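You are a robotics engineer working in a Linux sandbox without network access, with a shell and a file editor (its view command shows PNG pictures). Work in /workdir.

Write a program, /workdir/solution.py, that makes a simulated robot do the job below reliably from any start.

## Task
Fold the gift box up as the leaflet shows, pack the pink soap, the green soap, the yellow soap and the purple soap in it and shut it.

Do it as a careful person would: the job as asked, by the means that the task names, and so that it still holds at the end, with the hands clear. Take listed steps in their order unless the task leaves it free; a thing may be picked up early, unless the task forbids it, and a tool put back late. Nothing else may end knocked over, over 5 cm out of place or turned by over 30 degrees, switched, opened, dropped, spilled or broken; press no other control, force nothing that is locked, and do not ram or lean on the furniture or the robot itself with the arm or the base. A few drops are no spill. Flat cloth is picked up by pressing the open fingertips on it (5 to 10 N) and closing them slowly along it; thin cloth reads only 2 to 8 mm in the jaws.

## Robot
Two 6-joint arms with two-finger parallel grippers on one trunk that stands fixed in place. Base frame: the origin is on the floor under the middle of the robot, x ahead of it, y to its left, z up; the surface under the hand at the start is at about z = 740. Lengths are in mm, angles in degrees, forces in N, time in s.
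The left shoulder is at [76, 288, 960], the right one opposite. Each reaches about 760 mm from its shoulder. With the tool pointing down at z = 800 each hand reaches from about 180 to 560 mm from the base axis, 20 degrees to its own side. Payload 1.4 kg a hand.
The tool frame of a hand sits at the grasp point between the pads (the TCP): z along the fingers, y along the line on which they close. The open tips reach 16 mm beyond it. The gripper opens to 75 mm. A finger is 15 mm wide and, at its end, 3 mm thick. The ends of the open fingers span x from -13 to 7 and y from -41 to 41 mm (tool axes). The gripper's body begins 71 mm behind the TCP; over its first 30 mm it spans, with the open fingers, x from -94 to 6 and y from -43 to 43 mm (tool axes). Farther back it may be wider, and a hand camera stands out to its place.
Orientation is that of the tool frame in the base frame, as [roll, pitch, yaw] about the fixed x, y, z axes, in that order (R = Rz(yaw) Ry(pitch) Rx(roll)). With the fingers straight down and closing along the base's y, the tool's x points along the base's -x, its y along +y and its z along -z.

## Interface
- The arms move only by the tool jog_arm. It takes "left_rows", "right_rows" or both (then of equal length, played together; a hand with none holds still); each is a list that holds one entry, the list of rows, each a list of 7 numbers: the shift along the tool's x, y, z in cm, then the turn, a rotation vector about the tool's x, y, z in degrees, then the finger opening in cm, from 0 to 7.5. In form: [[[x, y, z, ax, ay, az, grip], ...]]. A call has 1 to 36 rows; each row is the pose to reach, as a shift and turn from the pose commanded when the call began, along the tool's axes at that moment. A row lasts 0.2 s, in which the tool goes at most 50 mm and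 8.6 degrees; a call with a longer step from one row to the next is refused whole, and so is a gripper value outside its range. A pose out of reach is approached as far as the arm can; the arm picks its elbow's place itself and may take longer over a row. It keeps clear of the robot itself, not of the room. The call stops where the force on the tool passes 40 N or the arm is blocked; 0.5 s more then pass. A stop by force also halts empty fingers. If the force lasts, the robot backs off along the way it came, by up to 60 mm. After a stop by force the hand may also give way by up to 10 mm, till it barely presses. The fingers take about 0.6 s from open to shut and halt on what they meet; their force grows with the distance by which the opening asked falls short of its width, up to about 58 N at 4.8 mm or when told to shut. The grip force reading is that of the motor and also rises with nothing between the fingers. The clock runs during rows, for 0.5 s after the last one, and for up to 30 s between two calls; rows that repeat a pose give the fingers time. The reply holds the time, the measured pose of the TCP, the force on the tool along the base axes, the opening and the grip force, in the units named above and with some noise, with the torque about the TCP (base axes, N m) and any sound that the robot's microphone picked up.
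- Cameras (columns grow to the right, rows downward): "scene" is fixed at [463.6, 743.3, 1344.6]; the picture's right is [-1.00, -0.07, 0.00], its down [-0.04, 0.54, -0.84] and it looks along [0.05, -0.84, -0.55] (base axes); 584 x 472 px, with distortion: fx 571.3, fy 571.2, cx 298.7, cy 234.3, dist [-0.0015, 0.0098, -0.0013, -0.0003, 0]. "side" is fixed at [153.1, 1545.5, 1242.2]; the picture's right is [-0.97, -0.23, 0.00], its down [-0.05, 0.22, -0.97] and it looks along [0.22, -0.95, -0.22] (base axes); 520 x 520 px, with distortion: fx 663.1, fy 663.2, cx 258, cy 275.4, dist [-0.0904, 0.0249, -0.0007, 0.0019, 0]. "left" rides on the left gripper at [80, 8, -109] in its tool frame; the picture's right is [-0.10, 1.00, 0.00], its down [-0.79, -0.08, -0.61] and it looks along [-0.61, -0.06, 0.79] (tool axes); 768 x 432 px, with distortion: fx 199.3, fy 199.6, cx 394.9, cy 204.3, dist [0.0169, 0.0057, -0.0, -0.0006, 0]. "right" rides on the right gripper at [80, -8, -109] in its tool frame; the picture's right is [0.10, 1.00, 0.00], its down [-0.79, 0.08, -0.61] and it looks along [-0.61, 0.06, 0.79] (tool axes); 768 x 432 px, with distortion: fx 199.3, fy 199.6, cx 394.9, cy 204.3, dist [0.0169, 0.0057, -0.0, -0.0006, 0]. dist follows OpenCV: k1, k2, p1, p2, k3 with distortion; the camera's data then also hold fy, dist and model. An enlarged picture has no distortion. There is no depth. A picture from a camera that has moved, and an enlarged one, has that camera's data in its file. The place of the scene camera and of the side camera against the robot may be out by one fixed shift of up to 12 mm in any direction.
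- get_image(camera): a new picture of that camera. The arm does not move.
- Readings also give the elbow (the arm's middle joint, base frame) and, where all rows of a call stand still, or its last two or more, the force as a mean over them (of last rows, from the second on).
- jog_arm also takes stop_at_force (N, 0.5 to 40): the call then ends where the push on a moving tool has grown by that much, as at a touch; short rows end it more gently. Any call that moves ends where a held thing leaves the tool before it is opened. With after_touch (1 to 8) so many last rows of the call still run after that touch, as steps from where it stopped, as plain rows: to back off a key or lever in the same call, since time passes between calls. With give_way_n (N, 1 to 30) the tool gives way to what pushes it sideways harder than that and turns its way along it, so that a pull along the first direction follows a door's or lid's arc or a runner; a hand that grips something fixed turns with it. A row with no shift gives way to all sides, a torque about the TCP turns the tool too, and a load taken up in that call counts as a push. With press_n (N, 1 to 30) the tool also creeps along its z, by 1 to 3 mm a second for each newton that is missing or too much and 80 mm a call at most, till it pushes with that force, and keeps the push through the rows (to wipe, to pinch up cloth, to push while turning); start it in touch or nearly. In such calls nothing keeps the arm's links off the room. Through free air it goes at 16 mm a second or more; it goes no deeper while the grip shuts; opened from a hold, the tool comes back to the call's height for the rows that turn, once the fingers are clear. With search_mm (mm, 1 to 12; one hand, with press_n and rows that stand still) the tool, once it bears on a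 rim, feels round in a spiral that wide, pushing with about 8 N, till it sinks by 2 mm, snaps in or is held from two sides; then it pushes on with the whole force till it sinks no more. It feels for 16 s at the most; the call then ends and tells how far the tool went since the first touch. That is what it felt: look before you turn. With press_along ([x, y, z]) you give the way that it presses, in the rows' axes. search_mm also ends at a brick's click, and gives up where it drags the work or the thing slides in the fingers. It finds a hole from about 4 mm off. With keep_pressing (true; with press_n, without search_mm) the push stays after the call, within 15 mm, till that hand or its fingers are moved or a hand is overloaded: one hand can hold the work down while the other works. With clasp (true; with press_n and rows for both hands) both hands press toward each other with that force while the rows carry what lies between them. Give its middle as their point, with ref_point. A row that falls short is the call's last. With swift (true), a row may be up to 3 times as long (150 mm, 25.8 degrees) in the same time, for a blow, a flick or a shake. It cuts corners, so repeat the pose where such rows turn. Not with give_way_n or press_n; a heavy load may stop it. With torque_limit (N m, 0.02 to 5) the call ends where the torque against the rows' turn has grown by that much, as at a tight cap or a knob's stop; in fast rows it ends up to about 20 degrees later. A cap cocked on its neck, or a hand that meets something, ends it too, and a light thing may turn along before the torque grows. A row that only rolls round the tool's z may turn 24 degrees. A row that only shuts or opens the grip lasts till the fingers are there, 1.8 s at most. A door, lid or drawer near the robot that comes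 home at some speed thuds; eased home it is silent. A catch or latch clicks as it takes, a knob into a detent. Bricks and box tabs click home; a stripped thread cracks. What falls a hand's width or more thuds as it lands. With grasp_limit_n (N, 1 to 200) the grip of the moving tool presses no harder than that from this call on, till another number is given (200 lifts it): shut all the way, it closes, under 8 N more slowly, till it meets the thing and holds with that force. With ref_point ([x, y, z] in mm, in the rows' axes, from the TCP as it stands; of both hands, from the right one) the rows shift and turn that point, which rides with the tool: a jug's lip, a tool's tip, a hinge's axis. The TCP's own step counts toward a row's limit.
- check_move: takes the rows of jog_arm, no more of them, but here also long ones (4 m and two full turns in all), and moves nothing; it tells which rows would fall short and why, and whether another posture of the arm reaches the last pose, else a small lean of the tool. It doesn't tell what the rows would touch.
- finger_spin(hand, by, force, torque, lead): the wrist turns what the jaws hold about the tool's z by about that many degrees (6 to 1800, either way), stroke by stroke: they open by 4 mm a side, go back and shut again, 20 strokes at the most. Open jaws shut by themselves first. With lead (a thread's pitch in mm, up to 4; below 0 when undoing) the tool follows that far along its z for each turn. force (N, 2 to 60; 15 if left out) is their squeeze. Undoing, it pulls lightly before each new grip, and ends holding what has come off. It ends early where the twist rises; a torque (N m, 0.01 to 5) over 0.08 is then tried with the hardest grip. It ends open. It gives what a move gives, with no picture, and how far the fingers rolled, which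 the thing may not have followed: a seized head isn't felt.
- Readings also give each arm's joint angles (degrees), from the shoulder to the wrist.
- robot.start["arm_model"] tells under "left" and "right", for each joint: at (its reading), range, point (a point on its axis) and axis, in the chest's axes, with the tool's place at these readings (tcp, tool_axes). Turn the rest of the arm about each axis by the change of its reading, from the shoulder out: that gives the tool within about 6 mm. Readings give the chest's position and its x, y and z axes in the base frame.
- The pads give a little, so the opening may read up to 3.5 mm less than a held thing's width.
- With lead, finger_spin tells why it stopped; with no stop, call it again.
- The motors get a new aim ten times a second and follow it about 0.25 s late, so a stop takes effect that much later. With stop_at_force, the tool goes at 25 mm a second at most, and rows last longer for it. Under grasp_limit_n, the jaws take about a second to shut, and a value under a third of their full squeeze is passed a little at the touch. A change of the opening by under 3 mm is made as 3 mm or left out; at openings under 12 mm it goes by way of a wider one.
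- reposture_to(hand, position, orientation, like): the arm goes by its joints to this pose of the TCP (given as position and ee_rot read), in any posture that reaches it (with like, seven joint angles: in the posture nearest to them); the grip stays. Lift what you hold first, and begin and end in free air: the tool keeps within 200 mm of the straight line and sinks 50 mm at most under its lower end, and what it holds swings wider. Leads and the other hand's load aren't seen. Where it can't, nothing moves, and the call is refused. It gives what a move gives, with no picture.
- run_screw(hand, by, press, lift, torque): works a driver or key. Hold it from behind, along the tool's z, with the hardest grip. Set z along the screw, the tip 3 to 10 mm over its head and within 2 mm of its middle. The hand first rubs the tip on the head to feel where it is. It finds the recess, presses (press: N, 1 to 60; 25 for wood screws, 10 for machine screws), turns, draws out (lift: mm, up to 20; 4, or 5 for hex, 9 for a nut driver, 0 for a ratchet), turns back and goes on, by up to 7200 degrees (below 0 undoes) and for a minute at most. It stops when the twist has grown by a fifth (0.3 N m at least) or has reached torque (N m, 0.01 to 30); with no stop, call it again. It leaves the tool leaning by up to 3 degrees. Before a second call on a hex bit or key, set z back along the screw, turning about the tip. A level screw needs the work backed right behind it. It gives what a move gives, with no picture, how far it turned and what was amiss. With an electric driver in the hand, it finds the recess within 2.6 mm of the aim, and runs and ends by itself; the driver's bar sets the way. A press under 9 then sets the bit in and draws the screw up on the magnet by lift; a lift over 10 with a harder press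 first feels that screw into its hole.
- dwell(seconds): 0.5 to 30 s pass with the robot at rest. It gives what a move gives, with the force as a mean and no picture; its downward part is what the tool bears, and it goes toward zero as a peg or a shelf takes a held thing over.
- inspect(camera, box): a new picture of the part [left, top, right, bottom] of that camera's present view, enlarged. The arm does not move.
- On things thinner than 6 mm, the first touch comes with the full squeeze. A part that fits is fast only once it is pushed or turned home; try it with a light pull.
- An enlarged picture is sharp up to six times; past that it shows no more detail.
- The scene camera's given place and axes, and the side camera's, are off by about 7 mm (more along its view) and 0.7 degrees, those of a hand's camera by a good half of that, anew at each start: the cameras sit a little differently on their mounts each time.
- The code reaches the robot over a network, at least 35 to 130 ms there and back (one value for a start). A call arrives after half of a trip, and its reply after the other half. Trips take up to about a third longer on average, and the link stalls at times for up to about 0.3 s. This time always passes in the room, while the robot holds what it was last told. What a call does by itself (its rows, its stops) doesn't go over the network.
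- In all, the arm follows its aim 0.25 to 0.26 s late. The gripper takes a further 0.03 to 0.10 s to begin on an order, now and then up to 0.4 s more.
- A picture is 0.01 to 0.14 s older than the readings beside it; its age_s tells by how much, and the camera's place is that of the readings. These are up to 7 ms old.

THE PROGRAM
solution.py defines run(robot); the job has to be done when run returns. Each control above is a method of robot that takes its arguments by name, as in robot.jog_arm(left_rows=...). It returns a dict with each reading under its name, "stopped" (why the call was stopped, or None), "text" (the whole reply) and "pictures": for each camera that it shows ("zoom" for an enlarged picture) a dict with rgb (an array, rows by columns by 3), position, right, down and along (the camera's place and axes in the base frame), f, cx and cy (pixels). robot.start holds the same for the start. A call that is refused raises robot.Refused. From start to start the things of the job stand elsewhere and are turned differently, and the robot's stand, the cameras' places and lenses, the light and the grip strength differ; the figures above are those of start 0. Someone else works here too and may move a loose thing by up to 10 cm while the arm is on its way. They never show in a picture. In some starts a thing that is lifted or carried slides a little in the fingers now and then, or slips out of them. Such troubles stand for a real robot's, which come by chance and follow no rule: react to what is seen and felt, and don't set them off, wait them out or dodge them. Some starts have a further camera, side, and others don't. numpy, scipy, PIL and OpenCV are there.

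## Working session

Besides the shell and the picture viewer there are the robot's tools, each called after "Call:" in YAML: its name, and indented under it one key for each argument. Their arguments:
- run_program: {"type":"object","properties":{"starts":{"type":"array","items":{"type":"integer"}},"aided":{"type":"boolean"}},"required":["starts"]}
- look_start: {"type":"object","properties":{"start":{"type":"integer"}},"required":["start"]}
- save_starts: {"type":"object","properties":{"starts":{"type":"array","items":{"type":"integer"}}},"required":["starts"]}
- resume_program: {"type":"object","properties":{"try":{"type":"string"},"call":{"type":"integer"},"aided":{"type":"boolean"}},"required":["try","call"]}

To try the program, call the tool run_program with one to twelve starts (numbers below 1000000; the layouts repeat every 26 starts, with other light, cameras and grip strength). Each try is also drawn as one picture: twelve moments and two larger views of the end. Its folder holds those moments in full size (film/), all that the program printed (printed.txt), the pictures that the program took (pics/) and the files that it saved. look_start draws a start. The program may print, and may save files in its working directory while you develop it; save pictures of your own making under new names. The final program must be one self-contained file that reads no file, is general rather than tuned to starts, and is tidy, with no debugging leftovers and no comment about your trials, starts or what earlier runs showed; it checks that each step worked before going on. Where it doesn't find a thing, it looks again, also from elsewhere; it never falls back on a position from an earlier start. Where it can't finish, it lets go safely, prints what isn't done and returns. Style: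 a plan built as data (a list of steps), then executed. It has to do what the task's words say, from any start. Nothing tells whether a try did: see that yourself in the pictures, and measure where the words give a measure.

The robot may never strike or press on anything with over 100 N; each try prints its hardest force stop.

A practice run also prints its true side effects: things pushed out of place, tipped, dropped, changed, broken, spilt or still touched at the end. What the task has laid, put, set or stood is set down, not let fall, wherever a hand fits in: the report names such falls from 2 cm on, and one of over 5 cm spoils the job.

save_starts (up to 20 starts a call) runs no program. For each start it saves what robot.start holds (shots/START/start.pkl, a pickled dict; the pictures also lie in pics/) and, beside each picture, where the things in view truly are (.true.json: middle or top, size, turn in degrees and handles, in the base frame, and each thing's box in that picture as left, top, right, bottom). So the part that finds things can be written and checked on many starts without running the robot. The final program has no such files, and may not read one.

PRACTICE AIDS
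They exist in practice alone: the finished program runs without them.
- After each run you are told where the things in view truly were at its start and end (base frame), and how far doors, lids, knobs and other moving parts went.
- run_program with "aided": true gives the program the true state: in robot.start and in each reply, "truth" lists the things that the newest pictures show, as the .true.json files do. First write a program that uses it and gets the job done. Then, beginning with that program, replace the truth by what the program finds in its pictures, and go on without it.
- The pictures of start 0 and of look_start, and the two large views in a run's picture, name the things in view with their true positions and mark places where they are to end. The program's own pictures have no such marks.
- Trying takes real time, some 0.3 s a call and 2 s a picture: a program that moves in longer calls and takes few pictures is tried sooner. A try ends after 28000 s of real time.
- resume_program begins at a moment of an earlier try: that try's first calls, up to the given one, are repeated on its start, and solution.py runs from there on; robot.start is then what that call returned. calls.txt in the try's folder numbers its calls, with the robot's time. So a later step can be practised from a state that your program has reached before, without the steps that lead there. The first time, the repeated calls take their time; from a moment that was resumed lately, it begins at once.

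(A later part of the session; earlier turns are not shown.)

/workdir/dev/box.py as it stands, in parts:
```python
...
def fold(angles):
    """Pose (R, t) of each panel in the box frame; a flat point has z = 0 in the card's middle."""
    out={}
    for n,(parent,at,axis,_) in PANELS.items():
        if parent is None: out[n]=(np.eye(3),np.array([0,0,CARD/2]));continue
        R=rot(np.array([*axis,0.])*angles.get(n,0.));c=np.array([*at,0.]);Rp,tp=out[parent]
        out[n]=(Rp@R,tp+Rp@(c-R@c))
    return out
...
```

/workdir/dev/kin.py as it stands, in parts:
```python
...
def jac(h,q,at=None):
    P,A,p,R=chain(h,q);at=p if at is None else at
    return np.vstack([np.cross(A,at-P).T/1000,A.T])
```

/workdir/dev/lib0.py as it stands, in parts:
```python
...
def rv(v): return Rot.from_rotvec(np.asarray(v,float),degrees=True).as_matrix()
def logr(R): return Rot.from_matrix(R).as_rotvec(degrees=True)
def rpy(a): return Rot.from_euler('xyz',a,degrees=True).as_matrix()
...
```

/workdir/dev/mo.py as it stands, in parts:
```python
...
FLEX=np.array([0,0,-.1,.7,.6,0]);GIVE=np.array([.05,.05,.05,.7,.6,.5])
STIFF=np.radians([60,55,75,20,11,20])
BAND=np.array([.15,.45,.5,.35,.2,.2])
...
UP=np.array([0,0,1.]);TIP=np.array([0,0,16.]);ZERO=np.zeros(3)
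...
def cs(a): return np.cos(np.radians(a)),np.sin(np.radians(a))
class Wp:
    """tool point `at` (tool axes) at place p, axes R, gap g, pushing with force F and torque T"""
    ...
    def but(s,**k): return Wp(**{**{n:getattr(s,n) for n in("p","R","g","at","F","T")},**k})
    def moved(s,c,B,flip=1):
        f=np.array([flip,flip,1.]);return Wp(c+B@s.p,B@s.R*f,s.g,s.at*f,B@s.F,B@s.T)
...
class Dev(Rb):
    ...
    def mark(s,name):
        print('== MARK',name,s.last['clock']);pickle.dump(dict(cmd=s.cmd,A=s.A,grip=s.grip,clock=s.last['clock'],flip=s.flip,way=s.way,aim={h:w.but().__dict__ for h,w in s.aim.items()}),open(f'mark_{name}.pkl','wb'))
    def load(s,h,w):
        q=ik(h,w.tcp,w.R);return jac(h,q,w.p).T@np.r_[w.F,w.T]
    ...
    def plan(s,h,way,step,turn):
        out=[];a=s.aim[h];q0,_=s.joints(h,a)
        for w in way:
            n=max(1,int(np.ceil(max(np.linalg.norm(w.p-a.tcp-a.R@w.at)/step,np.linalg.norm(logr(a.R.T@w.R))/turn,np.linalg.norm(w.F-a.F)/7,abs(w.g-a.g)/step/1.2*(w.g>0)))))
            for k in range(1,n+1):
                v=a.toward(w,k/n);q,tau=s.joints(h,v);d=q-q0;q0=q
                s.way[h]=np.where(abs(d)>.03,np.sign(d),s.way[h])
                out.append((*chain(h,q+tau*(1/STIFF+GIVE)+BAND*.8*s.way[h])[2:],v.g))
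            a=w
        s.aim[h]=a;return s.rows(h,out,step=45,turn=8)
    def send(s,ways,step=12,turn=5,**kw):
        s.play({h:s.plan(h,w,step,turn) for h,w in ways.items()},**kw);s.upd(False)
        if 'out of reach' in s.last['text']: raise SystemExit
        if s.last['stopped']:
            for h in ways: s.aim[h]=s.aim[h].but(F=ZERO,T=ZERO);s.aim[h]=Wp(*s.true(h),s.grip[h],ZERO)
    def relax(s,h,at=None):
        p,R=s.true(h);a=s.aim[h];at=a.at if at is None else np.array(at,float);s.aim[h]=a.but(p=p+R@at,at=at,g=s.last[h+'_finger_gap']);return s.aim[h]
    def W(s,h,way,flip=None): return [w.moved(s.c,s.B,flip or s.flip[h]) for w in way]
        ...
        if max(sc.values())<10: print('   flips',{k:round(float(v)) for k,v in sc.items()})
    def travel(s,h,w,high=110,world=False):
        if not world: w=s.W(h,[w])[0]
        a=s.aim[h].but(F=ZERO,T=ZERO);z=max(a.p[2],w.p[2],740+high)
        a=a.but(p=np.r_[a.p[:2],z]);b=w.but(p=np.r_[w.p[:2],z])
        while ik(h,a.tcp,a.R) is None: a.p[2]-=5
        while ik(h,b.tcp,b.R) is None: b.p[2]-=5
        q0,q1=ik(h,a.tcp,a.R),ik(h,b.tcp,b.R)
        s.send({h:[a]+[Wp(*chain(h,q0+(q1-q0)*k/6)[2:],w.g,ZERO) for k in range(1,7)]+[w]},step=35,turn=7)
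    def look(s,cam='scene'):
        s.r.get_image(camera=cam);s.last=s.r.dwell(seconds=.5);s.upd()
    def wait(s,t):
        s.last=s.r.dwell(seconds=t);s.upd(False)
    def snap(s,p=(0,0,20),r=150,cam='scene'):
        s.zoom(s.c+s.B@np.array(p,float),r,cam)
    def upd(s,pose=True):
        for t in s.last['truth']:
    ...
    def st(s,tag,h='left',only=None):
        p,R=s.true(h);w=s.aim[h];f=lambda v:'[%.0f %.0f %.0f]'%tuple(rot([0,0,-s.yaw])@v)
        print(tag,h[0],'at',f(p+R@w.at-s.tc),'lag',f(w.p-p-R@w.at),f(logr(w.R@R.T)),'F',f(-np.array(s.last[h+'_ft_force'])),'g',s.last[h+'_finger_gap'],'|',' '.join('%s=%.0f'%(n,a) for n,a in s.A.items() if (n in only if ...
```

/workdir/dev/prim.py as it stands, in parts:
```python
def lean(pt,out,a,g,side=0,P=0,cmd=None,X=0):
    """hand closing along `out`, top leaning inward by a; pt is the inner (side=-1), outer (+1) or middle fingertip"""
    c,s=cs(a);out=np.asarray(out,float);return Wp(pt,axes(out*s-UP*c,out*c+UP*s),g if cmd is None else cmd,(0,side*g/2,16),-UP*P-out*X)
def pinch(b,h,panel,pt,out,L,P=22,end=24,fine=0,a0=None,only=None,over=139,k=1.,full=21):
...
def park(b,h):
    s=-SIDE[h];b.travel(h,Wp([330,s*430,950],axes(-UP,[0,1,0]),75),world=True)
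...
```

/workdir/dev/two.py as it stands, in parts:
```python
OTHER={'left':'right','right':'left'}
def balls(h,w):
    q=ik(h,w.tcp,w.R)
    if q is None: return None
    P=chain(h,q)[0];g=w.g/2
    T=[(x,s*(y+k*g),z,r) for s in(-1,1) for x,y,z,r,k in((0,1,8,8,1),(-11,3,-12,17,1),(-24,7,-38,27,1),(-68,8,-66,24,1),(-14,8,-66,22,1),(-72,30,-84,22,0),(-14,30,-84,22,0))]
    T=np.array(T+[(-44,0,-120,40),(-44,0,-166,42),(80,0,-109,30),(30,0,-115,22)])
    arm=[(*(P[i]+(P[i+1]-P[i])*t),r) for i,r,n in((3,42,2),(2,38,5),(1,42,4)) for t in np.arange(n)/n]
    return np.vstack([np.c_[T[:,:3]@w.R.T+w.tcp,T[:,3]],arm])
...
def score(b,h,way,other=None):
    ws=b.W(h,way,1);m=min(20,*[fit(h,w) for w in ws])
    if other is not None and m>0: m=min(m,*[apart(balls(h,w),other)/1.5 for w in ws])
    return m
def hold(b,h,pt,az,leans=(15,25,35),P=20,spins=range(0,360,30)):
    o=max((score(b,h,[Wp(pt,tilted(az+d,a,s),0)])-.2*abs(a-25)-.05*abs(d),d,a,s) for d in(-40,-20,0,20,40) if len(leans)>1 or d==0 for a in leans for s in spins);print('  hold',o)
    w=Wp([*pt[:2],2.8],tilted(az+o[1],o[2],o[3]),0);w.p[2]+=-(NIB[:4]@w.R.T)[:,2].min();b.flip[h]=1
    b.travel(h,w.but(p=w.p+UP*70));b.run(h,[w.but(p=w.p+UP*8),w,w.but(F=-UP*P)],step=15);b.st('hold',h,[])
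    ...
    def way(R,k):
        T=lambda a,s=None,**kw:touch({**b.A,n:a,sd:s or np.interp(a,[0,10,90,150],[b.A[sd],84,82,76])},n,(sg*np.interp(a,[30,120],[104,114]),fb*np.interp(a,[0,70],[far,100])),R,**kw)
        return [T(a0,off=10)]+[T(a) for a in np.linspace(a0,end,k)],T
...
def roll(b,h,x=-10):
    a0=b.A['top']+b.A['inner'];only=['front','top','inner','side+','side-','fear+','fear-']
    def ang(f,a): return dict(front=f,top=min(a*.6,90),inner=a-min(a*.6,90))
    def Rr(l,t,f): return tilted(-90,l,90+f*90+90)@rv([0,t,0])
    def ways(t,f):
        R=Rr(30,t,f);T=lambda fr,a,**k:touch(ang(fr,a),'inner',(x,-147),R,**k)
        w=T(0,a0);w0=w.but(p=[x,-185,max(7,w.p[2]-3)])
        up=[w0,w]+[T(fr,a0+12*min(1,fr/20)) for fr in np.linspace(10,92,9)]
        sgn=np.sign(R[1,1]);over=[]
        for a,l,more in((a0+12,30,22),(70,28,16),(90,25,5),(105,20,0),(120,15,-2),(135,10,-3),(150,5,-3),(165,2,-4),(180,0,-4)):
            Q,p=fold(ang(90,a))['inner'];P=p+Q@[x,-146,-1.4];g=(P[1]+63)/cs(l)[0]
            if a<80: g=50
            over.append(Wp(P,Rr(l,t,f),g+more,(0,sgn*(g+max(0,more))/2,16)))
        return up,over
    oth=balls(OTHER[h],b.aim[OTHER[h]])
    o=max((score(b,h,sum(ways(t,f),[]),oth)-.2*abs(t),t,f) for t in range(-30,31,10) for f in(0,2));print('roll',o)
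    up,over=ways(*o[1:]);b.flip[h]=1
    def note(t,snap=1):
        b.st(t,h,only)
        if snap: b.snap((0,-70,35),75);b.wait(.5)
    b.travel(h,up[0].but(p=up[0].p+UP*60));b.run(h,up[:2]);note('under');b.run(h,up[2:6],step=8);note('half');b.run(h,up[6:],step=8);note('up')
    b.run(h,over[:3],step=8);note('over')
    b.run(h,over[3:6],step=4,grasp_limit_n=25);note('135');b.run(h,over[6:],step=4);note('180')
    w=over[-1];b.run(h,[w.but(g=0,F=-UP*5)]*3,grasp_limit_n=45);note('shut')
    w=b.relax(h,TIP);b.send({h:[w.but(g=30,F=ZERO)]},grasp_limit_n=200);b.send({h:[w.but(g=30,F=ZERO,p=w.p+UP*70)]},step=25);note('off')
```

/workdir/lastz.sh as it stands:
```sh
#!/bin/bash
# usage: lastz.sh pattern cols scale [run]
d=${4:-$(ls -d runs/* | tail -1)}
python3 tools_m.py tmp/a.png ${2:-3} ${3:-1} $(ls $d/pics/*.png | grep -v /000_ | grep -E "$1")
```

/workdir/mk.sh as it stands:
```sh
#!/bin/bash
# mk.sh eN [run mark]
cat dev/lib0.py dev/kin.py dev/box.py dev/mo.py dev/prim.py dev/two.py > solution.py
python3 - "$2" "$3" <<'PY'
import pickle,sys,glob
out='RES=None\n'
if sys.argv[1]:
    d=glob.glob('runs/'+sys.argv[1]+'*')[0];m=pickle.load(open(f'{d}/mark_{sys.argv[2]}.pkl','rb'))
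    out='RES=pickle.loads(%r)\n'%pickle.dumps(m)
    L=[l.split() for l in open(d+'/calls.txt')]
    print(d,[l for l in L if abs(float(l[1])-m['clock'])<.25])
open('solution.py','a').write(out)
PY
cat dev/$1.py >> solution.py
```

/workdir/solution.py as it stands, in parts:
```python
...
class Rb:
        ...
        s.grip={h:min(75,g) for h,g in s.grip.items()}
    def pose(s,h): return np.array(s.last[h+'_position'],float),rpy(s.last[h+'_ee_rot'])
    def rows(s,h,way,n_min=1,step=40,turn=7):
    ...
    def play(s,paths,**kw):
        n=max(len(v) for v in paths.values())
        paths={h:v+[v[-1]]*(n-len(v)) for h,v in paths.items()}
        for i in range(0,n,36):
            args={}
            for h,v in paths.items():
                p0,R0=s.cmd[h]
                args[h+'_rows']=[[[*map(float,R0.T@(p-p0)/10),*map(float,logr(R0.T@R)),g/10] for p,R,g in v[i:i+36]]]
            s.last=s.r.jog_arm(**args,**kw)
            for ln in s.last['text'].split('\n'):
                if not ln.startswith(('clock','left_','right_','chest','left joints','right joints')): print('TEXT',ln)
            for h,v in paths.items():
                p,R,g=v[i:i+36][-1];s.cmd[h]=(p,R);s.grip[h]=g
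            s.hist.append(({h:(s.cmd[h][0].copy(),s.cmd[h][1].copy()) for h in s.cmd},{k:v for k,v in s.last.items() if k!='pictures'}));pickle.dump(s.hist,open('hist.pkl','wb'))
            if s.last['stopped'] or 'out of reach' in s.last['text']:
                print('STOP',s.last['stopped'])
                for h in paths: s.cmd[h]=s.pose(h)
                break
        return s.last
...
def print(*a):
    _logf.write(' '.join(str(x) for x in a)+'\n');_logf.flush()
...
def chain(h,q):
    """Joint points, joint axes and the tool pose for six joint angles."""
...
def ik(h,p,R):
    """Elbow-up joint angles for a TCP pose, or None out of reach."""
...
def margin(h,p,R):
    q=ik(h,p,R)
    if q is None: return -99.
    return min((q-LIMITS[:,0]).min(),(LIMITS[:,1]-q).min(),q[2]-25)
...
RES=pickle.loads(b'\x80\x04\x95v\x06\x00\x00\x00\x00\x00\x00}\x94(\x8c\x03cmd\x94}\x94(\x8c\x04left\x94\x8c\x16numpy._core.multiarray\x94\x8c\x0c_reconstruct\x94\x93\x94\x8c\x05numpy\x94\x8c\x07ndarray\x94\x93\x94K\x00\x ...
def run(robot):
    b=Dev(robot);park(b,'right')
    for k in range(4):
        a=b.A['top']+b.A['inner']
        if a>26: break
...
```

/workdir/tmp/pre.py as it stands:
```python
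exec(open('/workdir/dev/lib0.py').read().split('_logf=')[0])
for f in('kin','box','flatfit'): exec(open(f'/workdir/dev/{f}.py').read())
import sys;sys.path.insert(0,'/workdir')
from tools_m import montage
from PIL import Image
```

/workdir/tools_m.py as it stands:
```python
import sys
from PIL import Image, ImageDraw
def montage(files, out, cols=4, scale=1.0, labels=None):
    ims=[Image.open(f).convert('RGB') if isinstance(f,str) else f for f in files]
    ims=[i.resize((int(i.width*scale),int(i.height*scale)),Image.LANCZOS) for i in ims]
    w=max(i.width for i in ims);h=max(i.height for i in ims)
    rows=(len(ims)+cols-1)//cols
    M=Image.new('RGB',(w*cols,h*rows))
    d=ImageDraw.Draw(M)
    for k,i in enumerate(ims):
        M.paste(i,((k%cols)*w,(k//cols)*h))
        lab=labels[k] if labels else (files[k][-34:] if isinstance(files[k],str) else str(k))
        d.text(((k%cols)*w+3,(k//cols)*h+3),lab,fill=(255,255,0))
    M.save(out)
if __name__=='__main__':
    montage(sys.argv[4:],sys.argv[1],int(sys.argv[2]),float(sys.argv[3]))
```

Call:
resume_program:
  try: "037_start22"
  call: 159
  aided: true

```text
start 22: the program ran to its end; ended at 320 s after 3 calls; force stops 0; side effects: rounds tray was pushed out of place; picture: runs/038_start22/film.png
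truly, at the start (base frame, mm): gift box middle [401.0, 130.0, 741.0], turned -90.0 degrees; soap middle [421.0, -88.0, 754.0], turned 79.0 degrees; gift box inside top [403.0, 130.0, 743.0], turned -90.0 degrees; soap middle [488.0, -101.0, 754.0], turned 119.0 degrees; soap middle [554.0, -113.0, 754.0], turned 159.0 degrees; soap middle [621.0, -126.0, 754.0], turned -161.0 degrees; gift box front wall middle [316.0, 130.0, 741.0], turned to -0.0 degrees (shut 90.0, open 0.0); gift box left front ear middle [314.0, 241.0, 741.0], turned to -0.0 degrees (shut 90.0, open 0.0); gift box left side middle [402.0, 241.0, 741.0], turned to -0.0 degrees (shut 90.0, open 0.0); gift box wall top middle [288.0, 130.0, 741.0], turned to -0.0 degrees (shut 90.0, open 0.0); gift box inner wall middle [261.0, 130.0, 741.0], turned to -0.0 degrees (shut 90.0, open 0.0); gift box back wall middle [487.0, 130.0, 741.0], turned to -0.0 degrees (shut 90.0, open 0.0); gift box left back ear middle [487.0, 240.0, 741.0], turned to 0.0 degrees (shut 90.0, open 0.0); gift box right front ear middle [314.0, 20.0, 741.0], turned to -0.0 degrees (shut 90.0, open 0.0); gift box right side middle [401.0, 19.0, 741.0], turned to -0.0 degrees (shut 90.0, open 0.0); soap tray middle [521.0, -107.0, 745.0], turned -101.0 degrees
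truly, at the end (base frame, mm): gift box middle [404.0, 141.0, 742.0], turned -1.0 degrees; soap middle [499.0, -79.0, 754.0], turned 67.0 degrees; gift box inside top [404.0, 143.0, 743.0], turned -1.0 degrees; soap middle [562.0, -105.0, 754.0], turned 107.0 degrees; soap middle [624.0, -131.0, 754.0], turned 147.0 degrees; soap middle [687.0, -157.0, 754.0], turned -173.0 degrees; gift box lid flap middle [410.0, 383.0, 742.0], turned to 0.0 degrees (shut 90.0, open 0.0); gift box left lid wing middle [309.0, 312.0, 742.0], turned to 0.1 degrees (shut 90.0, open 0.0); gift box lid middle [408.0, 307.0, 741.0], turned to 0.0 degrees (shut 90.0, open 0.0); washcloth middle [426.0, 567.0, 761.0], its own corners [[472.0, 511.0, 743.0], [384.0, 571.0, 743.0], [355.0, 681.0, 749.0], [551.0, 571.0, 745.0]], 40% lying open; wing nut middle [511.0, -450.0, 758.0], turned 180.0 degrees; wing nut middle [511.0, -400.0, 758.0], turned 180.0 degrees; wing nut middle [511.0, -500.0, 758.0], turned 180.0 degrees; wing nut middle [511.0, -350.0, 758.0], turned 180.0 degrees; gift box left back ear middle [336.0, 205.0, 773.0], turned to 82.1 degrees (shut 90.0, open 0.0); gift box right lid wing middle [508.0, 308.0, 742.0], turned to 0.3 degrees (shut 90.0, open 0.0)
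truly, parts that move: gift box front wall turns from 90 (shut) to 0 (open) degrees: -0 at the start, -0.4 to 0.3 on the way, 0 at the end; gift box left front ear turns from 90 (shut) to 0 (open) degrees: -0 at the start, -0 to 142.8 on the way, 81.6 at the end; gift box left side turns from 90 (shut) to 0 (open) degrees: -0 at the start, -0 to 79.3 on the way, 69.5 at the end; gift box wall top turns from 90 (shut) to 0 (open) degrees: -0 at the start, -0.3 to 0.3 on the way, -0.3 at the end; gift box inner wall turns from 90 (shut) to 0 (open) degrees: -0 at the start, -0 to 0.5 on the way, 0.2 at the end; gift box back wall turns from 90 (shut) to 0 (open) degrees: -0 at the start, -0.5 to 0.1 on the way, -0.1 at the end; gift box left back ear turns from 90 (shut) to 0 (open) degrees: 0 at the start, 0 to 143.5 on the way, 82.1 at the end; gift box right front ear turns from 90 (shut) to 0 (open) degrees: -0 at the start, -0 to 143.1 on the way, 81.8 at the end
```

```bash
cd /workdir; d=$(ls -d runs/* | tail -1); echo $d; cat $d/log.txt; ./lastz.sh zoom 3 0.7
```

```text
runs/038_start22
UNREACHABLE left [439.2 113.5 944.8] [24.7 51.  39.4 91.4 92.5 24. ]
Traceback (most recent call last):
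  File "/workdir/tools_m.py", line 16, in <module>
    montage(sys.argv[4:],sys.argv[1],int(sys.argv[2]),float(sys.argv[3]))
    ~~~~~~~^^^^^^^^^^^^^^^^^^^^^^^^^^^^^^^^^^^^^^^^^^^^^^^^^^^^^^^^^^^^^^
  File "/workdir/tools_m.py", line 6, in montage
    w=max(i.width for i in ims);h=max(i.height for i in ims)
ValueError: max() iterable argument is empty
```

```bash
cd /workdir; python3 - <<'E'
s=open('dev/mo.py').read()
a=s.index('    def travel');b=s.index('    def look')
s=s[:a]+'''    def travel(s,h,w,high=110,world=False):
        if not world: w=s.W(h,[w])[0]
        def lifted(v):
            for z in np.arange(740+high,v.p[2],-5):
                u=v.but(p=np.r_[v.p[:2],z])
                if margin(h,u.tcp,u.R)>2: return u
            return v
        a=lifted(s.aim[h].but(F=ZERO,T=ZERO));b=lifted(w)
        q0,q1=ik(h,a.tcp,a.R),ik(h,b.tcp,b.R);mid=[]
        for k in range(1,7):
            q=q0+(q1-q0)*k/6
            while k<6 and chain(h,q)[2][2]<740+high+10: q[1]-=1
            mid.append(Wp(*chain(h,q)[2:],w.g,ZERO))
        s.send({h:[a]+mid+[w]},step=35,turn=7)
'''+s[b:]
open('dev/mo.py','w').write(s)
E
cat > tmp/mock.py <<'E'
# dry run of solution.py: mock.py x y yaw
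import sys,os,numpy as np,pickle
os.makedirs('/tmp/mock',exist_ok=True);src=open('/workdir/solution.py').read();os.chdir('/tmp/mock')
G={};exec(src,G);x,y,yaw=map(float,sys.argv[1:4]);RES=G['RES'];Rot=G['Rot']
pics=pickle.load(open('/workdir/shots/22/start.pkl','rb'))['pictures']
class M:
    def __init__(s): s.P={h:(p.copy(),R.copy()) for h,(p,R) in RES['cmd'].items()};s.g=dict(RES['grip']);s.start=s.rep()
    def rep(s):
        d=dict(text='',stopped=None,clock=0,pictures={**pics,'zoom':pics['scene']},truth=[dict(name='gift box',centre=[x,y,741],yaw=yaw,tilt=0)])
        for h,(p,R) in s.P.items(): d.update({h+'_position':p,h+'_ee_rot':Rot.from_matrix(R).as_euler('xyz',degrees=True),h+'_finger_gap':s.g[h],h+'_ft_force':[0,0,0],h+'_finger_force':0})
        return d
    def jog_arm(s,**k):
        for h in s.P:
            if h+'_rows' in k:
                rows=np.array(k[h+'_rows'][0]);assert len(rows)<=36 and rows[:,6].min()>=0 and rows[:,6].max()<=7.5,rows[:,6]
                r=rows[-1];p,R=s.P[h];s.P[h]=(p+R@r[:3]*10,R@G['rv'](r[3:6]));s.g[h]=r[6]*10
        return s.rep()
    def __getattr__(s,n): return lambda **k:s.rep()
try: G['run'](M())
except SystemExit: print('EXIT')
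print(''.join(l for l in open('log.txt') if ' lag ' not in l))
E
./mk.sh e9 037 ears; python3 tmp/mock.py 404 141 -1
```

```text
runs/037_start22 [['159', '313.3', 's', 'dwell']]
TEXT 
TEXT 
TEXT 
TEXT 
TEXT 
TEXT 
TEXT 
TEXT 
TEXT 
TEXT 
TEXT 
TEXT 
TEXT 
TEXT 
TEXT 
TEXT 
TEXT 
TEXT 
TEXT 
TEXT 
TEXT 
TEXT 
TEXT 
TEXT 
TEXT 
TEXT 
TEXT 
TEXT 
TEXT 
TEXT 
TEXT 
TEXT 
TEXT 
== MARK inner 0
  hold (19.4, 0, 22, 90)
TEXT 
TEXT 
roll (np.float64(2.967928163281366), -30, 0)
TEXT 
TEXT 
TEXT 
TEXT 
TEXT 
TEXT 
TEXT 
TEXT 
TEXT 
TEXT 
TEXT 
== MARK rolled 0
```

```bash
cd /workdir; sed -i "s/text='',/text='clock',/" tmp/mock.py; sed -i "s/^    up,over=ways(\*o\[1:\]);b.flip\[h\]=1/    for t in(-20,0,20): print(t,[(int(fit(h,w)),int(apart(balls(h,w),oth))) for w in b.W(h,sum(ways(t,0),[]),1)[::2]])\n&/" dev/two.py; ./mk.sh e9 037 ears; python3 tmp/mock.py 404 141 -1;  sed -i '/for t in(-20,0,20): print/d' dev/two.py
```

```text
runs/037_start22 [['159', '313.3', 's', 'dwell']]
== MARK inner 0
  hold (19.4, 0, 22, 90)
roll (np.float64(2.967928163281366), -30, 0)
-20 [(43, 183), (45, 157), (46, 145), (48, 120), (50, 89), (52, 57), (53, 30), (56, 22), (46, 4), (40, -4)]
0 [(63, 146), (63, 124), (64, 116), (60, 101), (55, 79), (52, 48), (32, 12), (21, -4), (-99, -99), (-99, -99)]
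20 [(51, 111), (56, 88), (51, 101), (38, 73), (28, 53), (16, 30), (-99, -99), (-99, -99), (-99, -99), (-99, -99)]
== MARK rolled 0
```

```bash
cd /workdir; ./mk.sh e9 037 ears
```

```text
runs/037_start22 [['159', '313.3', 's', 'dwell']]
```

Call:
resume_program:
  try: "037_start22"
  call: 159
  aided: true

```text
start 22: the program ran to its end; ended at 445 s after 79 calls; force stops 1, the hardest at 53 N; side effects: rounds tray was pushed out of place; gift box right front ear is still touched; picture: runs/039_start22/film.png
truly, at the start (base frame, mm): gift box middle [401.0, 130.0, 741.0], turned -90.0 degrees; soap middle [421.0, -88.0, 754.0], turned 79.0 degrees; gift box inside top [403.0, 130.0, 743.0], turned -90.0 degrees; soap middle [488.0, -101.0, 754.0], turned 119.0 degrees; soap middle [554.0, -113.0, 754.0], turned 159.0 degrees; soap middle [621.0, -126.0, 754.0], turned -161.0 degrees; gift box front wall middle [316.0, 130.0, 741.0], turned to -0.0 degrees (shut 90.0, open 0.0); gift box left front ear middle [314.0, 241.0, 741.0], turned to -0.0 degrees (shut 90.0, open 0.0); gift box left side middle [402.0, 241.0, 741.0], turned to -0.0 degrees (shut 90.0, open 0.0); gift box wall top middle [288.0, 130.0, 741.0], turned to -0.0 degrees (shut 90.0, open 0.0); gift box inner wall middle [261.0, 130.0, 741.0], turned to -0.0 degrees (shut 90.0, open 0.0); gift box back wall middle [487.0, 130.0, 741.0], turned to -0.0 degrees (shut 90.0, open 0.0); gift box left back ear middle [487.0, 240.0, 741.0], turned to 0.0 degrees (shut 90.0, open 0.0); gift box right front ear middle [314.0, 20.0, 741.0], turned to -0.0 degrees (shut 90.0, open 0.0); gift box right side middle [401.0, 19.0, 741.0], turned to -0.0 degrees (shut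 90.0, open 0.0); soap tray middle [521.0, -107.0, 745.0], turned -101.0 degrees
truly, at the end (base frame, mm): gift box middle [391.0, 169.0, 742.0], turned -5.0 degrees; soap middle [499.0, -79.0, 754.0], turned 67.0 degrees; gift box inside top [391.0, 170.0, 743.0], turned -5.0 degrees; soap middle [562.0, -105.0, 754.0], turned 107.0 degrees; soap middle [625.0, -132.0, 754.0], turned 147.0 degrees; soap middle [688.0, -158.0, 754.0], turned -173.0 degrees; gift box right front ear middle [456.0, 89.0, 772.0], turned to 56.3 degrees (shut 90.0, open 0.0); gift box front wall middle [384.0, 83.0, 742.0], turned to 0.0 degrees (shut 90.0, open 0.0); gift box wall top middle [382.0, 56.0, 742.0], turned to -0.0 degrees (shut 90.0, open 0.0); gift box left front ear middle [318.0, 111.0, 774.0], turned to 78.7 degrees (shut 90.0, open 0.0); gift box inner wall middle [380.0, 29.0, 742.0], turned to 0.1 degrees (shut 90.0, open 0.0); gift box right side middle [486.0, 161.0, 764.0], turned to 70.3 degrees (shut 90.0, open 0.0); gift box left side middle [297.0, 177.0, 764.0], turned to 69.5 degrees (shut 90.0, open 0.0); gift box right back ear middle [465.0, 224.0, 773.0], turned to 84.6 degrees (shut 90.0, open 0.0); gift box left back ear middle [327.0, 236.0, 773.0], turned to 81.7 degrees (shut 90.0, open 0.0); gift box back wall middle [398.0, 254.0, 742.0], turned to -0.0 degrees (shut 90.0, open 0.0)
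truly, parts that move: gift box front wall turns from 90 (shut) to 0 (open) degrees: -0 at the start, -0.1 to 0.1 on the way, 0 at the end; gift box left front ear turns from 90 (shut) to 0 (open) degrees: -0 at the start, -0 to 81.6 on the way, 78.7 at the end; gift box left side turns from 90 (shut) to 0 (open) degrees: -0 at the start, -0 to 69.5 on the way, 69.5 at the end; gift box wall top turns from 90 (shut) to 0 (open) degrees: -0 at the start, -0.3 to 8 on the way, -0 at the end; gift box inner wall turns from 90 (shut) to 0 (open) degrees: -0 at the start, -0 to 7.9 on the way, 0.1 at the end; gift box back wall turns from 90 (shut) to 0 (open) degrees: -0 at the start, -0.1 to -0 on the way, -0 at the end; gift box left back ear turns from 90 (shut) to 0 (open) degrees: 0 at the start, 0 to 82.1 on the way, 81.7 at the end; gift box right front ear turns from 90 (shut) to 0 (open) degrees: -0 at the start, -0 to 101.7 on the way, 56.3 at the end
```

```bash
cd /workdir; d=$(ls -d runs/* | tail -1); echo $d; cat $d/log.txt; ./lastz.sh zoom 3 0.7
```

```text
runs/039_start22
leaned l at [-1 -101 7] lag [1 11 -4] [0 -0 -1] F [2 2 -7] g 52.8 | front=-0 top=0 inner=0 | 404 139 -1 
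off l at [30 -192 193] lag [-22 42 -125] [18 8 -1] F [3 -2 1] g 74.8 | front=0 top=0 inner=0 | 404 139 -1 
leaned l at [3 -119 7] lag [1 17 -4] [1 -0 -1] F [-1 3 -5] g 46.8 | front=-0 top=-0 inner=0 | 401 149 -1 
off l at [34 -211 196] lag [-21 41 -128] [18 8 -1] F [1 -1 -0] g 75.0 | front=-0 top=-0 inner=0 | 401 151 -1 
leaned l at [5 -119 7] lag [-1 17 -4] [1 0 -1] F [-2 3 -6] g 47.2 | front=-0 top=-0 inner=0 | 399 160 -2 
off l at [40 -211 194] lag [-23 42 -126] [18 9 -1] F [2 -1 -1] g 74.8 | front=-0 top=-0 inner=0 | 398 160 -2 
leaned l at [7 -123 7] lag [-5 19 -4] [2 1 -1] F [-2 3 -6] g 47.2 | front=-0 top=-0 inner=0 | 396 171 -2 
off l at [42 -215 190] lag [-23 41 -123] [18 9 -1] F [2 -1 1] g 74.8 | front=-0 top=-0 inner=0 | 395 170 -2 
== MARK inner 399.1
  hold (19.4, 0, 22, 90)
hold l at [11 -46 8] lag [-11 61 -4] [10 3 0] F [-1 -1 -1] g 0.0 | side+=72 side-=70 fear+=82 fear-=81 bear+=85 bear-=82 | 395 170 -2 
roll (np.float64(2.96792816328138), -30, 0)
TEXT stops so far: 1, the hardest at 53 N
TEXT stopped in row 10 (right hand): the force on the tool passed its limit at 53 N (the readings are from after the stop); the commanded pose is now the measured one
STOP stopped in row 10 (right hand): the force on the tool passed its limit at 53 N (the readings are from after the stop); the commanded pose is now the measured one
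under r at [15 -197 14] lag [0 0 0] [0 0 0] F [1 1 -1] g 0.0 | front=0 top=-0 inner=0 side+=72 side-=70 fear+=82 fear-=81 | 395 170 -2 
TEXT stops so far: 1, the hardest at 53 N
half r at [-11 -128 54] lag [1 -2 1] [-1 2 -1] F [0 1 2] g 0.0 | front=0 top=-0 inner=0 side+=72 side-=70 fear+=82 fear-=81 | 395 170 -2 
TEXT stops so far: 1, the hardest at 53 N
up r at [-15 -53 87] lag [5 -1 -1] [-1 2 -2] F [1 2 -0] g 0.0 | front=0 top=-0 inner=0 side+=72 side-=70 fear+=82 fear-=81 | 395 170 -2 
TEXT stops so far: 1, the hardest at 53 N
over r at [-1 -29 62] lag [-9 1 -7] [-2 3 0] F [-1 3 -1] g 44.8 | front=0 top=-0 inner=0 side+=72 side-=70 fear+=82 fear-=81 | 395 171 -2 
TEXT stops so far: 1, the hardest at 53 N
135 r at [-3 -37 41] lag [-6 1 -11] [-2 2 -0] F [-0 0 -1] g 27.0 | front=0 top=-0 inner=0 side+=72 side-=70 fear+=82 fear-=81 | 395 173 -2 
TEXT stops so far: 1, the hardest at 53 N
180 r at [-15 -57 18] lag [5 1 2] [-1 1 -2] F [-3 -2 -0] g 10.0 | front=0 top=-0 inner=0 side+=72 side-=70 fear+=82 fear-=81 | 395 173 -2 
TEXT stops so far: 1, the hardest at 53 N
shut r at [-19 -63 9] lag [9 7 11] [1 0 -2] F [1 3 -5] g 0.0 | front=0 top=-0 inner=0 side+=72 side-=70 fear+=82 fear-=81 | 395 173 -2 
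TEXT stops so far: 1, the hardest at 53 N
TEXT stops so far: 1, the hardest at 53 N
off r at [-11 -62 81] lag [6 -3 -2] [-2 1 -2] F [1 1 2] g 30.2 | front=0 top=-0 inner=0 side+=72 side-=70 fear+=82 fear-=79 | 389 174 -5 
TEXT left hand out of reach, approached as far as the arm can: row 2 (row 2: the arm would meet the other arm; short by 8.0 mm and 0.0 degrees)
TEXT stops so far: 1, the hardest at 53 N
STOP None
```

```bash
cd /workdir; cat > tmp/h.py <<'E'
exec(open('/workdir/tmp/pre.py').read())
import glob
d=sorted(glob.glob('runs/'+sys.argv[1]+'*'))[0];H=pickle.load(open(d+'/hist.pkl','rb'))
for i,(c,r) in list(enumerate(H))[int(sys.argv[2]):int(sys.argv[3])]:
    h=sys.argv[4];p=np.array(r[h+'_position']);R=rpy(r[h+'_ee_rot'])
    print(i,r['clock'],c[h][0],p-c[h][0],logr(R@c[h][1].T),np.array(r[h+'_ft_force']),r[h+'_finger_gap'],np.array(r[h+'_joint angles']),[l for l in r['text'].split('\n') if not l.startswith(('clock','left_','right_','chest'))])
E
python3 tmp/h.py 039 0 14 left | cut -c1-230
```

```text
0 319.4 [333.4 428.  962.7] [ 1.3 -1.8 -0.7] [-0.5 -0.3  0.2] [1.9 0.3 0.4] 74.8 [-22.3  13.5   0.   93.1  71.3  88.1 -24.5] ["right joints allow a turn about the tool's z of: [150.0, -100.0]"]
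1 324.3 [400.5   3.6 767.3] [ 0.6 -1.   4.6] [-0.5 -0.1 -0.4] [ 3.8 -3.9 -0.3] 74.8 [38.4 60.2  0.  61.7 58.2 91.5 34.9] ["left joints allow a turn about the tool's z of: [160.0, -80.0]"]
2 326.2 [361.5  27.2 658.3] [ 34.2 -24.6  89. ] [-5.5 -4.9 -0.1] [-0.1  4.4 30.7] 74.4 [37.9 63.5  0.  61.6 56.6 88.7 34.6] ["left joints allow a turn about the tool's z of: [160.0, -80.0]"]
3 327.6 [363.9  70.5 658.9] [ 33.4 -61.3  87.3] [-12.   -6.   -0.2] [-2.3 -3.2 30. ] 66.8 [37.3 63.   0.  62.9 56.1 89.4 34.5] ["left joints allow a turn about the tool's z of: [160.0, -80.0]"]
4 329.1 [352.4 107.7 666.6] [ 44.9 -92.3  87.1] [-17.8  -8.1  -0.1] [ -0.8 -10.4  31.4] 66.0 [33.7 54.6  0.  78.2 42.2 80.7 31.2] ["left joints allow a turn about the tool's z of: [150.0, -90.0]"]
5 330.9 [347.8 117.6 668.3] [  51.6 -104.9  100.2] [-20.6  -9.3   0. ] [ 3.1 -1.8  5.3] 52.8 [31.6 49.7  0.  85.4 34.7 74.2 30.3] ["left joints allow a turn about the tool's z of: [150.0, -90.0]"]
6 332.0 [344.8 124.4 667.9] [  54.5 -107.7  102.7] [-21.5  -9.8  -0.2] [-5.1 -0.1  7.3] 52.8 [29.5 47.2  0.  91.4 27.9 69.  29.4] ["left joints allow a turn about the tool's z of: [150.0, -90.0]"]
7 337.4 [372.9  29.8 718.1] [ 33.4 -68.5 105.5] [-17.   -7.8   0.2] [-1.5  0.9 -1.1] 74.8 [32.8 43.8  0.  87.9 25.3 63.1 33.9] ["left joints allow a turn about the tool's z of: [160.0, -80.0]"]
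8 339.4 [408.7 -53.2 832.3] [ 18.2 -32.4 137.3] [-18.1  -8.1   0.1] [-5.   4.9 -2.9] 74.8 [37.5 44.1  0.  52.4 55.8 69.9 38. ] ["left joints allow a turn about the tool's z of: [160.0, -80.0]"]
9 343.7 [400.5   1.8 767.8] [ 27.9 -55.6 123.1] [-18.3  -8.3  -0.2] [-0.2 -0.2  1.8] 74.8 [38.6 49.3  0.  55.9 57.5 82.8 36.2] ["left joints allow a turn about the tool's z of: [160.0, -80.0]"]
10 345.5 [361.5  25.7 657.8] [ 45.7 -89.1 115.2] [-17.7  -8.3  -0.2] [-6.6  7.   0.3] 74.8 [40.5 63.3  0.  56.1 51.7 81.5 36.9] ["left joints allow a turn about the tool's z of: [160.0, -80.0]"]
11 347.0 [364.   68.8 658.3] [ 47.4 -93.1 104.4] [-18.2  -8.3  -0. ] [ 1.9 -1.5  0.9] 59.6 [38.2 63.5  0.  57.5 55.2 85.9 35.5] ["left joints allow a turn about the tool's z of: [160.0, -80.0]"]
12 348.6 [352.  110.4 666.3] [  51.2 -105.8   98.5] [-20.4  -9.4  -0.2] [ 2.5 -4.3  3.7] 47.2 [34.  53.6  0.  77.4 41.6 79.6 31.5] ["left joints allow a turn about the tool's z of: [150.0, -80.0]"]
13 349.9 [347.3 119.9 667.4] [  52.9 -111.4  100.3] [-21.8  -9.3  -0.2] [ 1.9 -3.4  4.6] 47.0 [31.8 50.1  0.  85.  34.2 73.4 30.3] ["left joints allow a turn about the tool's z of: [150.0, -90.0]"]
```

```bash
cd /workdir; cat > tmp/h2.py <<'E'
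exec(open('/workdir/tmp/pre.py').read())
import glob
for d in sorted(glob.glob('runs/0[23]*')):
    try: H=pickle.load(open(d+'/hist.pkl','rb'))
    except: continue
    for h in('left','right'):
        out=[]
        for i,(c,r) in enumerate(H):
            p=np.array(r[h+'_position']);R=rpy(r[h+'_ee_rot']);L=np.linalg.norm(p-c[h][0]);a=np.linalg.norm(logr(R@c[h][1].T));F=np.linalg.norm(r[h+'_ft_force'])
            q0=ik(h,*c[h]);dq=abs(ik(h,p,R)-q0).max() if q0 is not None and ik(h,p,R) is not None else -1
            out.append((L,a,F,dq))
        out=np.array(out)
        if out[:,0].max()<60: continue
        bad=np.flatnonzero((out[:,0]>45)&(out[:,2]<out[:,0]*.09));e=bad[0] if len(bad) else len(out)
        k=out[:e,0].argmax()
        print(d[5:8],h[0],'max before',k,out[k],'max ang',out[:e,1].max().round(1),'dq',out[:e,3].max().round(1),'| first bad',e if len(bad) else '', out[e] if len(bad) else '')
E
python3 tmp/h2.py
```

```text
021 l max before 42 [65.   6.3 29.  11.7] max ang 7.4 dq 11.7 | first bad  
024 l max before 33 [79.6 13.1 23.9 13. ] max ang 13.1 dq 13.0 | first bad  
025 l max before 44 [90.2 11.7 24.8 13. ] max ang 13.1 dq 13.0 | first bad  
026 l max before 56 [101.4  13.8  28.3   8. ] max ang 14.1 dq 8.7 | first bad  
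027 l max before 6 [71.1  9.7 24.5  9.9] max ang 10.8 dq 9.9 | first bad  
028 l max before 46 [76.2  9.8 24.4 10.3] max ang 12.5 dq 12.4 | first bad  
029 l max before 79 [131.4  21.6  29.1  14.2] max ang 90.8 dq 88.1 | first bad 104 [53.8 90.5  1.3 87.5]
030 l max before 6 [125.6  20.4  27.9  13.7] max ang 20.4 dq 13.7 | first bad  
032 l max before 6 [122.2  19.6  28.8  13.2] max ang 20.1 dq 14.4 | first bad 41 [46.2  5.7  3.6 21.4]
035 l max before 15 [78.1 14.9 27.7 12.7] max ang 15.6 dq 13.7 | first bad  
035 r max before 32 [128.4  20.2  31.5   8.5] max ang 20.2 dq 8.7 | first bad  
036 l max before 1 [76.4 14.8 27.2 12.7] max ang 14.8 dq 12.7 | first bad  
037 l max before 2 [77.3 15.  28.6 13. ] max ang 15.3 dq 13.3 | first bad  
037 r max before 14 [126.2  19.7  33.9   9. ] max ang 19.7 dq 9.0 | first bad  
039 l max before 4 [134.6  19.6  33.1  10.9] max ang 19.6 dq 10.9 | first bad 5 [154.   22.7   6.4  13.2]
039 r max before 35 [3.8 0.2 2.5 0.7] max ang 0.7 dq 0.7 | first bad 36 [76.6 12.1  2.  16.6]
```

```bash
cd /workdir; cat > tmp/h3.py <<'E'
exec(open('/workdir/tmp/pre.py').read())
import glob
np.set_printoptions(precision=2)
for h in('left','right'):
  D=[];T=[]
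  for d in sorted(glob.glob('runs/0[23]*')):
    if int(d[5:8])<24 or d[5:8]=='039': continue
    try: H=pickle.load(open(d+'/hist.pkl','rb'))
    except: continue
    for i,(c,r) in enumerate(H):
        p=np.array(r[h+'_position']);R=rpy(r[h+'_ee_rot']);q0=ik(h,*c[h]);q=ik(h,p,R)
        if q0 is None or q is None or r['stopped'] or abs(q0-q).max()>16: continue
        D.append(q0-q);T.append(-jac(h,q).T@np.r_[r[h+'_ft_force'],r[h+'_wrist_torque']])
  D=np.array(D);T=np.array(T)
  for j in range(6):
    k=np.linalg.lstsq(np.c_[np.radians(D[:,j]),np.ones(len(D))],T[:,j],rcond=None)[0]
    print(h,j,'K',k,'rms',np.std(T[:,j]-k[0]*np.radians(D[:,j])-k[1]).round(2),'max tau',abs(T[:,j]).max().round(1))
E
python3 tmp/h3.py
```

```text
left 0 K [69.26  0.06] rms 0.34 max tau 3.6
left 1 K [77.08  0.05] rms 0.68 max tau 13.2
left 2 K [77.24  0.07] rms 0.87 max tau 8.0
left 3 K [10.79  0.01] rms 0.59 max tau 2.8
left 4 K [10.62 -0.01] rms 0.16 max tau 3.6
left 5 K [11.42 -0.02] rms 0.09 max tau 0.8
right 0 K [53.44 -0.02] rms 0.18 max tau 1.0
right 1 K [76.61  0.11] rms 0.31 max tau 12.5
right 2 K [70.15 -0.03] rms 0.31 max tau 5.5
right 3 K [9.88 0.03] rms 0.22 max tau 2.5
right 4 K [10.25  0.  ] rms 0.09 max tau 0.7
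right 5 K [7.61 0.01] rms 0.05 max tau 0.4
```

```bash
cd /workdir
python3 - <<'E'
s=open('dev/mo.py').read()
s=s.replace("STIFF=np.radians([60,55,75,20,11,20])","STIFF=np.radians([78,78,78,10.5,10.5,10.5])")
s=s.replace("""                out.append((*chain(h,q+tau*(1/STIFF+GIVE)+BAND*.8*s.way[h])[2:],v.g))""","""                dq=tau*(1/STIFF+GIVE);dq*=min(1,120/(1e-6+np.linalg.norm(chain(h,q+dq)[2]-v.tcp)))
                out.append((*chain(h,q+dq+BAND*.8*s.way[h])[2:],v.g))""")
s=s.replace("        if s.last['stopped']:\n","        if s.last['stopped']: raise SystemExit\n        if 0:\n")
open('dev/mo.py','w').write(s)
s=open('dev/two.py').read()
s=s.replace('P=20,spins','P=17,spins')
s+='''def scoop(b,h,x=-10):
    a0=b.A['top']+b.A['inner'];only=['front','top','inner'];out=np.array([0,-1.,0])
    def ways(t,f):
        def W(p,**k):
            w=lean(p,out,-40,40,1,**k).moved(ZERO,np.eye(3),f);return w.but(R=w.R@rv([0,t,0]))
        z=2+6*abs(cs(t)[1]);arc=[]
        for fr in np.linspace(12,60,9):
            Q,p=fold(dict(front=fr,top=(a0+fr*.6)/2,inner=(a0+fr*.6)/2))['inner'];arc.append(W(p+Q@[x,-147,-1.4-14*max(0,1-fr/30)]))
        return [W([x,-178,z+6]),W([x,-176,z],P=1.5),W([x,-150,z],P=.5)],arc
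    oth=balls(OTHER[h],b.aim[OTHER[h]])
    o=max((score(b,h,sum(ways(t,f),[]),oth)-.4*abs(t),t,f) for t in range(-30,31,10) for f in(1,-1));print('scoop',o)
    low,arc=ways(*o[1:]);b.flip[h]=1
    def note(t,snap=1):
        if snap: b.snap((0,-120,25),75)
        b.wait(.5);b.st(t,h,only)
    b.travel(h,low[0].but(p=low[0].p+UP*40));b.run(h,low[:2]);note('down');b.run(h,low[2:],step=5);note('in')
    b.run(h,arc[:3],step=6);note('arc1');b.run(h,arc[3:6],step=8);note('arc2',0);b.run(h,arc[6:],step=8);b.wait(2.5);note('arc3')
    b.run(h,arc[:3:-1]+[arc[4].but(p=arc[4].p+[0,-45,35])],step=10);note('off')
'''
open('dev/two.py','w').write(s)
E
cat > dev/e9.py <<'E'
def run(robot):
    b=Dev(robot);park(b,'right')
    for k in range(2):
        a=b.A['top']+b.A['inner']
        if a>7: break
        pinch(b,'left','inner',(0,-115,0),(0,-1,0),48.5,P=26,a0=a,only=['front','top','inner'],k=1.1,over=150,full=99)
    b.snap();b.wait(.5);b.mark('inner')
    hold(b,'left',(0,15,0),90,leans=(22,),spins=(90,270))
    scoop(b,'right');b.mark('scooped')
E
./mk.sh e9 037 ears; python3 tmp/mock.py 404 141 -1
```

```text
runs/037_start22 [['159', '313.3', 's', 'dwell']]
== MARK inner 0
  hold (19.4, 0, 22, 90)
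scoop (20.0, 0, -1)
== MARK scooped 0
```

Call:
resume_program:
  try: "037_start22"
  call: 159
  aided: true

```text
start 22: the program ran to its end; ended at 352 s after 20 calls; force stops 0; side effects: rounds tray was pushed out of place; gift box front is still touched; gift box right front ear is still touched; picture: runs/040_start22/film.png
truly, at the start (base frame, mm): gift box middle [401.0, 130.0, 741.0], turned -90.0 degrees; soap middle [421.0, -88.0, 754.0], turned 79.0 degrees; gift box inside top [403.0, 130.0, 743.0], turned -90.0 degrees; soap middle [488.0, -101.0, 754.0], turned 119.0 degrees; soap middle [554.0, -113.0, 754.0], turned 159.0 degrees; soap middle [621.0, -126.0, 754.0], turned -161.0 degrees; gift box front wall middle [316.0, 130.0, 741.0], turned to -0.0 degrees (shut 90.0, open 0.0); gift box left front ear middle [314.0, 241.0, 741.0], turned to -0.0 degrees (shut 90.0, open 0.0); gift box left side middle [402.0, 241.0, 741.0], turned to -0.0 degrees (shut 90.0, open 0.0); gift box wall top middle [288.0, 130.0, 741.0], turned to -0.0 degrees (shut 90.0, open 0.0); gift box inner wall middle [261.0, 130.0, 741.0], turned to -0.0 degrees (shut 90.0, open 0.0); gift box back wall middle [487.0, 130.0, 741.0], turned to -0.0 degrees (shut 90.0, open 0.0); gift box left back ear middle [487.0, 240.0, 741.0], turned to 0.0 degrees (shut 90.0, open 0.0); gift box right front ear middle [314.0, 20.0, 741.0], turned to -0.0 degrees (shut 90.0, open 0.0); gift box right side middle [401.0, 19.0, 741.0], turned to -0.0 degrees (shut 90.0, open 0.0); soap tray middle [521.0, -107.0, 745.0], turned -101.0 degrees
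truly, at the end (base frame, mm): gift box middle [404.0, 141.0, 742.0], turned -1.0 degrees; soap middle [499.0, -79.0, 754.0], turned 67.0 degrees; gift box inside top [404.0, 142.0, 743.0], turned -1.0 degrees; soap middle [562.0, -106.0, 754.0], turned 107.0 degrees; soap middle [625.0, -132.0, 754.0], turned 147.0 degrees; soap middle [688.0, -158.0, 754.0], turned -173.0 degrees; gift box wall top middle [402.0, 27.0, 742.0], turned to 2.6 degrees (shut 90.0, open 0.0); gift box inner wall middle [402.0, 1.0, 743.0], turned to -0.2 degrees (shut 90.0, open 0.0); gift box front wall middle [403.0, 55.0, 741.0], turned to -0.0 degrees (shut 90.0, open 0.0); gift box left front ear middle [335.0, 79.0, 774.0], turned to 81.3 degrees (shut 90.0, open 0.0); gift box right front ear middle [468.0, 85.0, 772.0], turned to 97.0 degrees (shut 90.0, open 0.0); gift box right side middle [497.0, 139.0, 765.0], turned to 75.2 degrees (shut 90.0, open 0.0); gift box left side middle [309.0, 143.0, 764.0], turned to 69.5 degrees (shut 90.0, open 0.0); gift box right back ear middle [472.0, 200.0, 772.0], turned to 84.6 degrees (shut 90.0, open 0.0); gift box left back ear middle [336.0, 204.0, 773.0], turned to 81.7 degrees (shut 90.0, open 0.0); gift box back wall middle [406.0, 226.0, 742.0], turned to 0.0 degrees (shut 90.0, open 0.0)
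truly, parts that move: gift box front wall turns from 90 (shut) to 0 (open) degrees: -0 at the start, -0 to -0 on the way, -0 at the end; gift box left front ear turns from 90 (shut) to 0 (open) degrees: -0 at the start, -0 to 81.6 on the way, 81.3 at the end; gift box left side turns from 90 (shut) to 0 (open) degrees: -0 at the start, -0 to 69.5 on the way, 69.5 at the end; gift box wall top turns from 90 (shut) to 0 (open) degrees: -0 at the start, -0.3 to 12.9 on the way, 2.6 at the end; gift box inner wall turns from 90 (shut) to 0 (open) degrees: -0 at the start, -0.2 to 13 on the way, -0.2 at the end; gift box back wall turns from 90 (shut) to 0 (open) degrees: -0 at the start, -0.1 to -0 on the way, 0 at the end; gift box left back ear turns from 90 (shut) to 0 (open) degrees: 0 at the start, 0 to 82.1 on the way, 81.7 at the end; gift box right front ear turns from 90 (shut) to 0 (open) degrees: -0 at the start, -0 to 110.5 on the way, 97 at the end
```

```bash
cd /workdir; d=$(ls -d runs/* | tail -1); echo $d; cat $d/log.txt; ./lastz.sh zoom 3 0.7
```

```text
runs/040_start22
leaned l at [-3 -91 1] lag [2 -2 2] [-1 -0 0] F [-1 8 -24] g 50.8 | front=-0 top=0 inner=-0 | 405 141 -1 
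off l at [-4 -99 65] lag [1 2 3] [0 -0 0] F [0 -1 -1] g 74.8 | front=0 top=0 inner=-0 | 405 141 -1 
TEXT stopped in row 2 (left hand): the held thing left the tool; the commanded pose is now the measured one
STOP stopped in row 2 (left hand): the held thing left the tool; the commanded pose is now the measured one
Traceback (most recent call last):
  File "/workdir/tools_m.py", line 16, in <module>
    montage(sys.argv[4:],sys.argv[1],int(sys.argv[2]),float(sys.argv[3]))
    ~~~~~~~^^^^^^^^^^^^^^^^^^^^^^^^^^^^^^^^^^^^^^^^^^^^^^^^^^^^^^^^^^^^^^
  File "/workdir/tools_m.py", line 6, in montage
    w=max(i.width for i in ims);h=max(i.height for i in ims)
ValueError: max() iterable argument is empty
```

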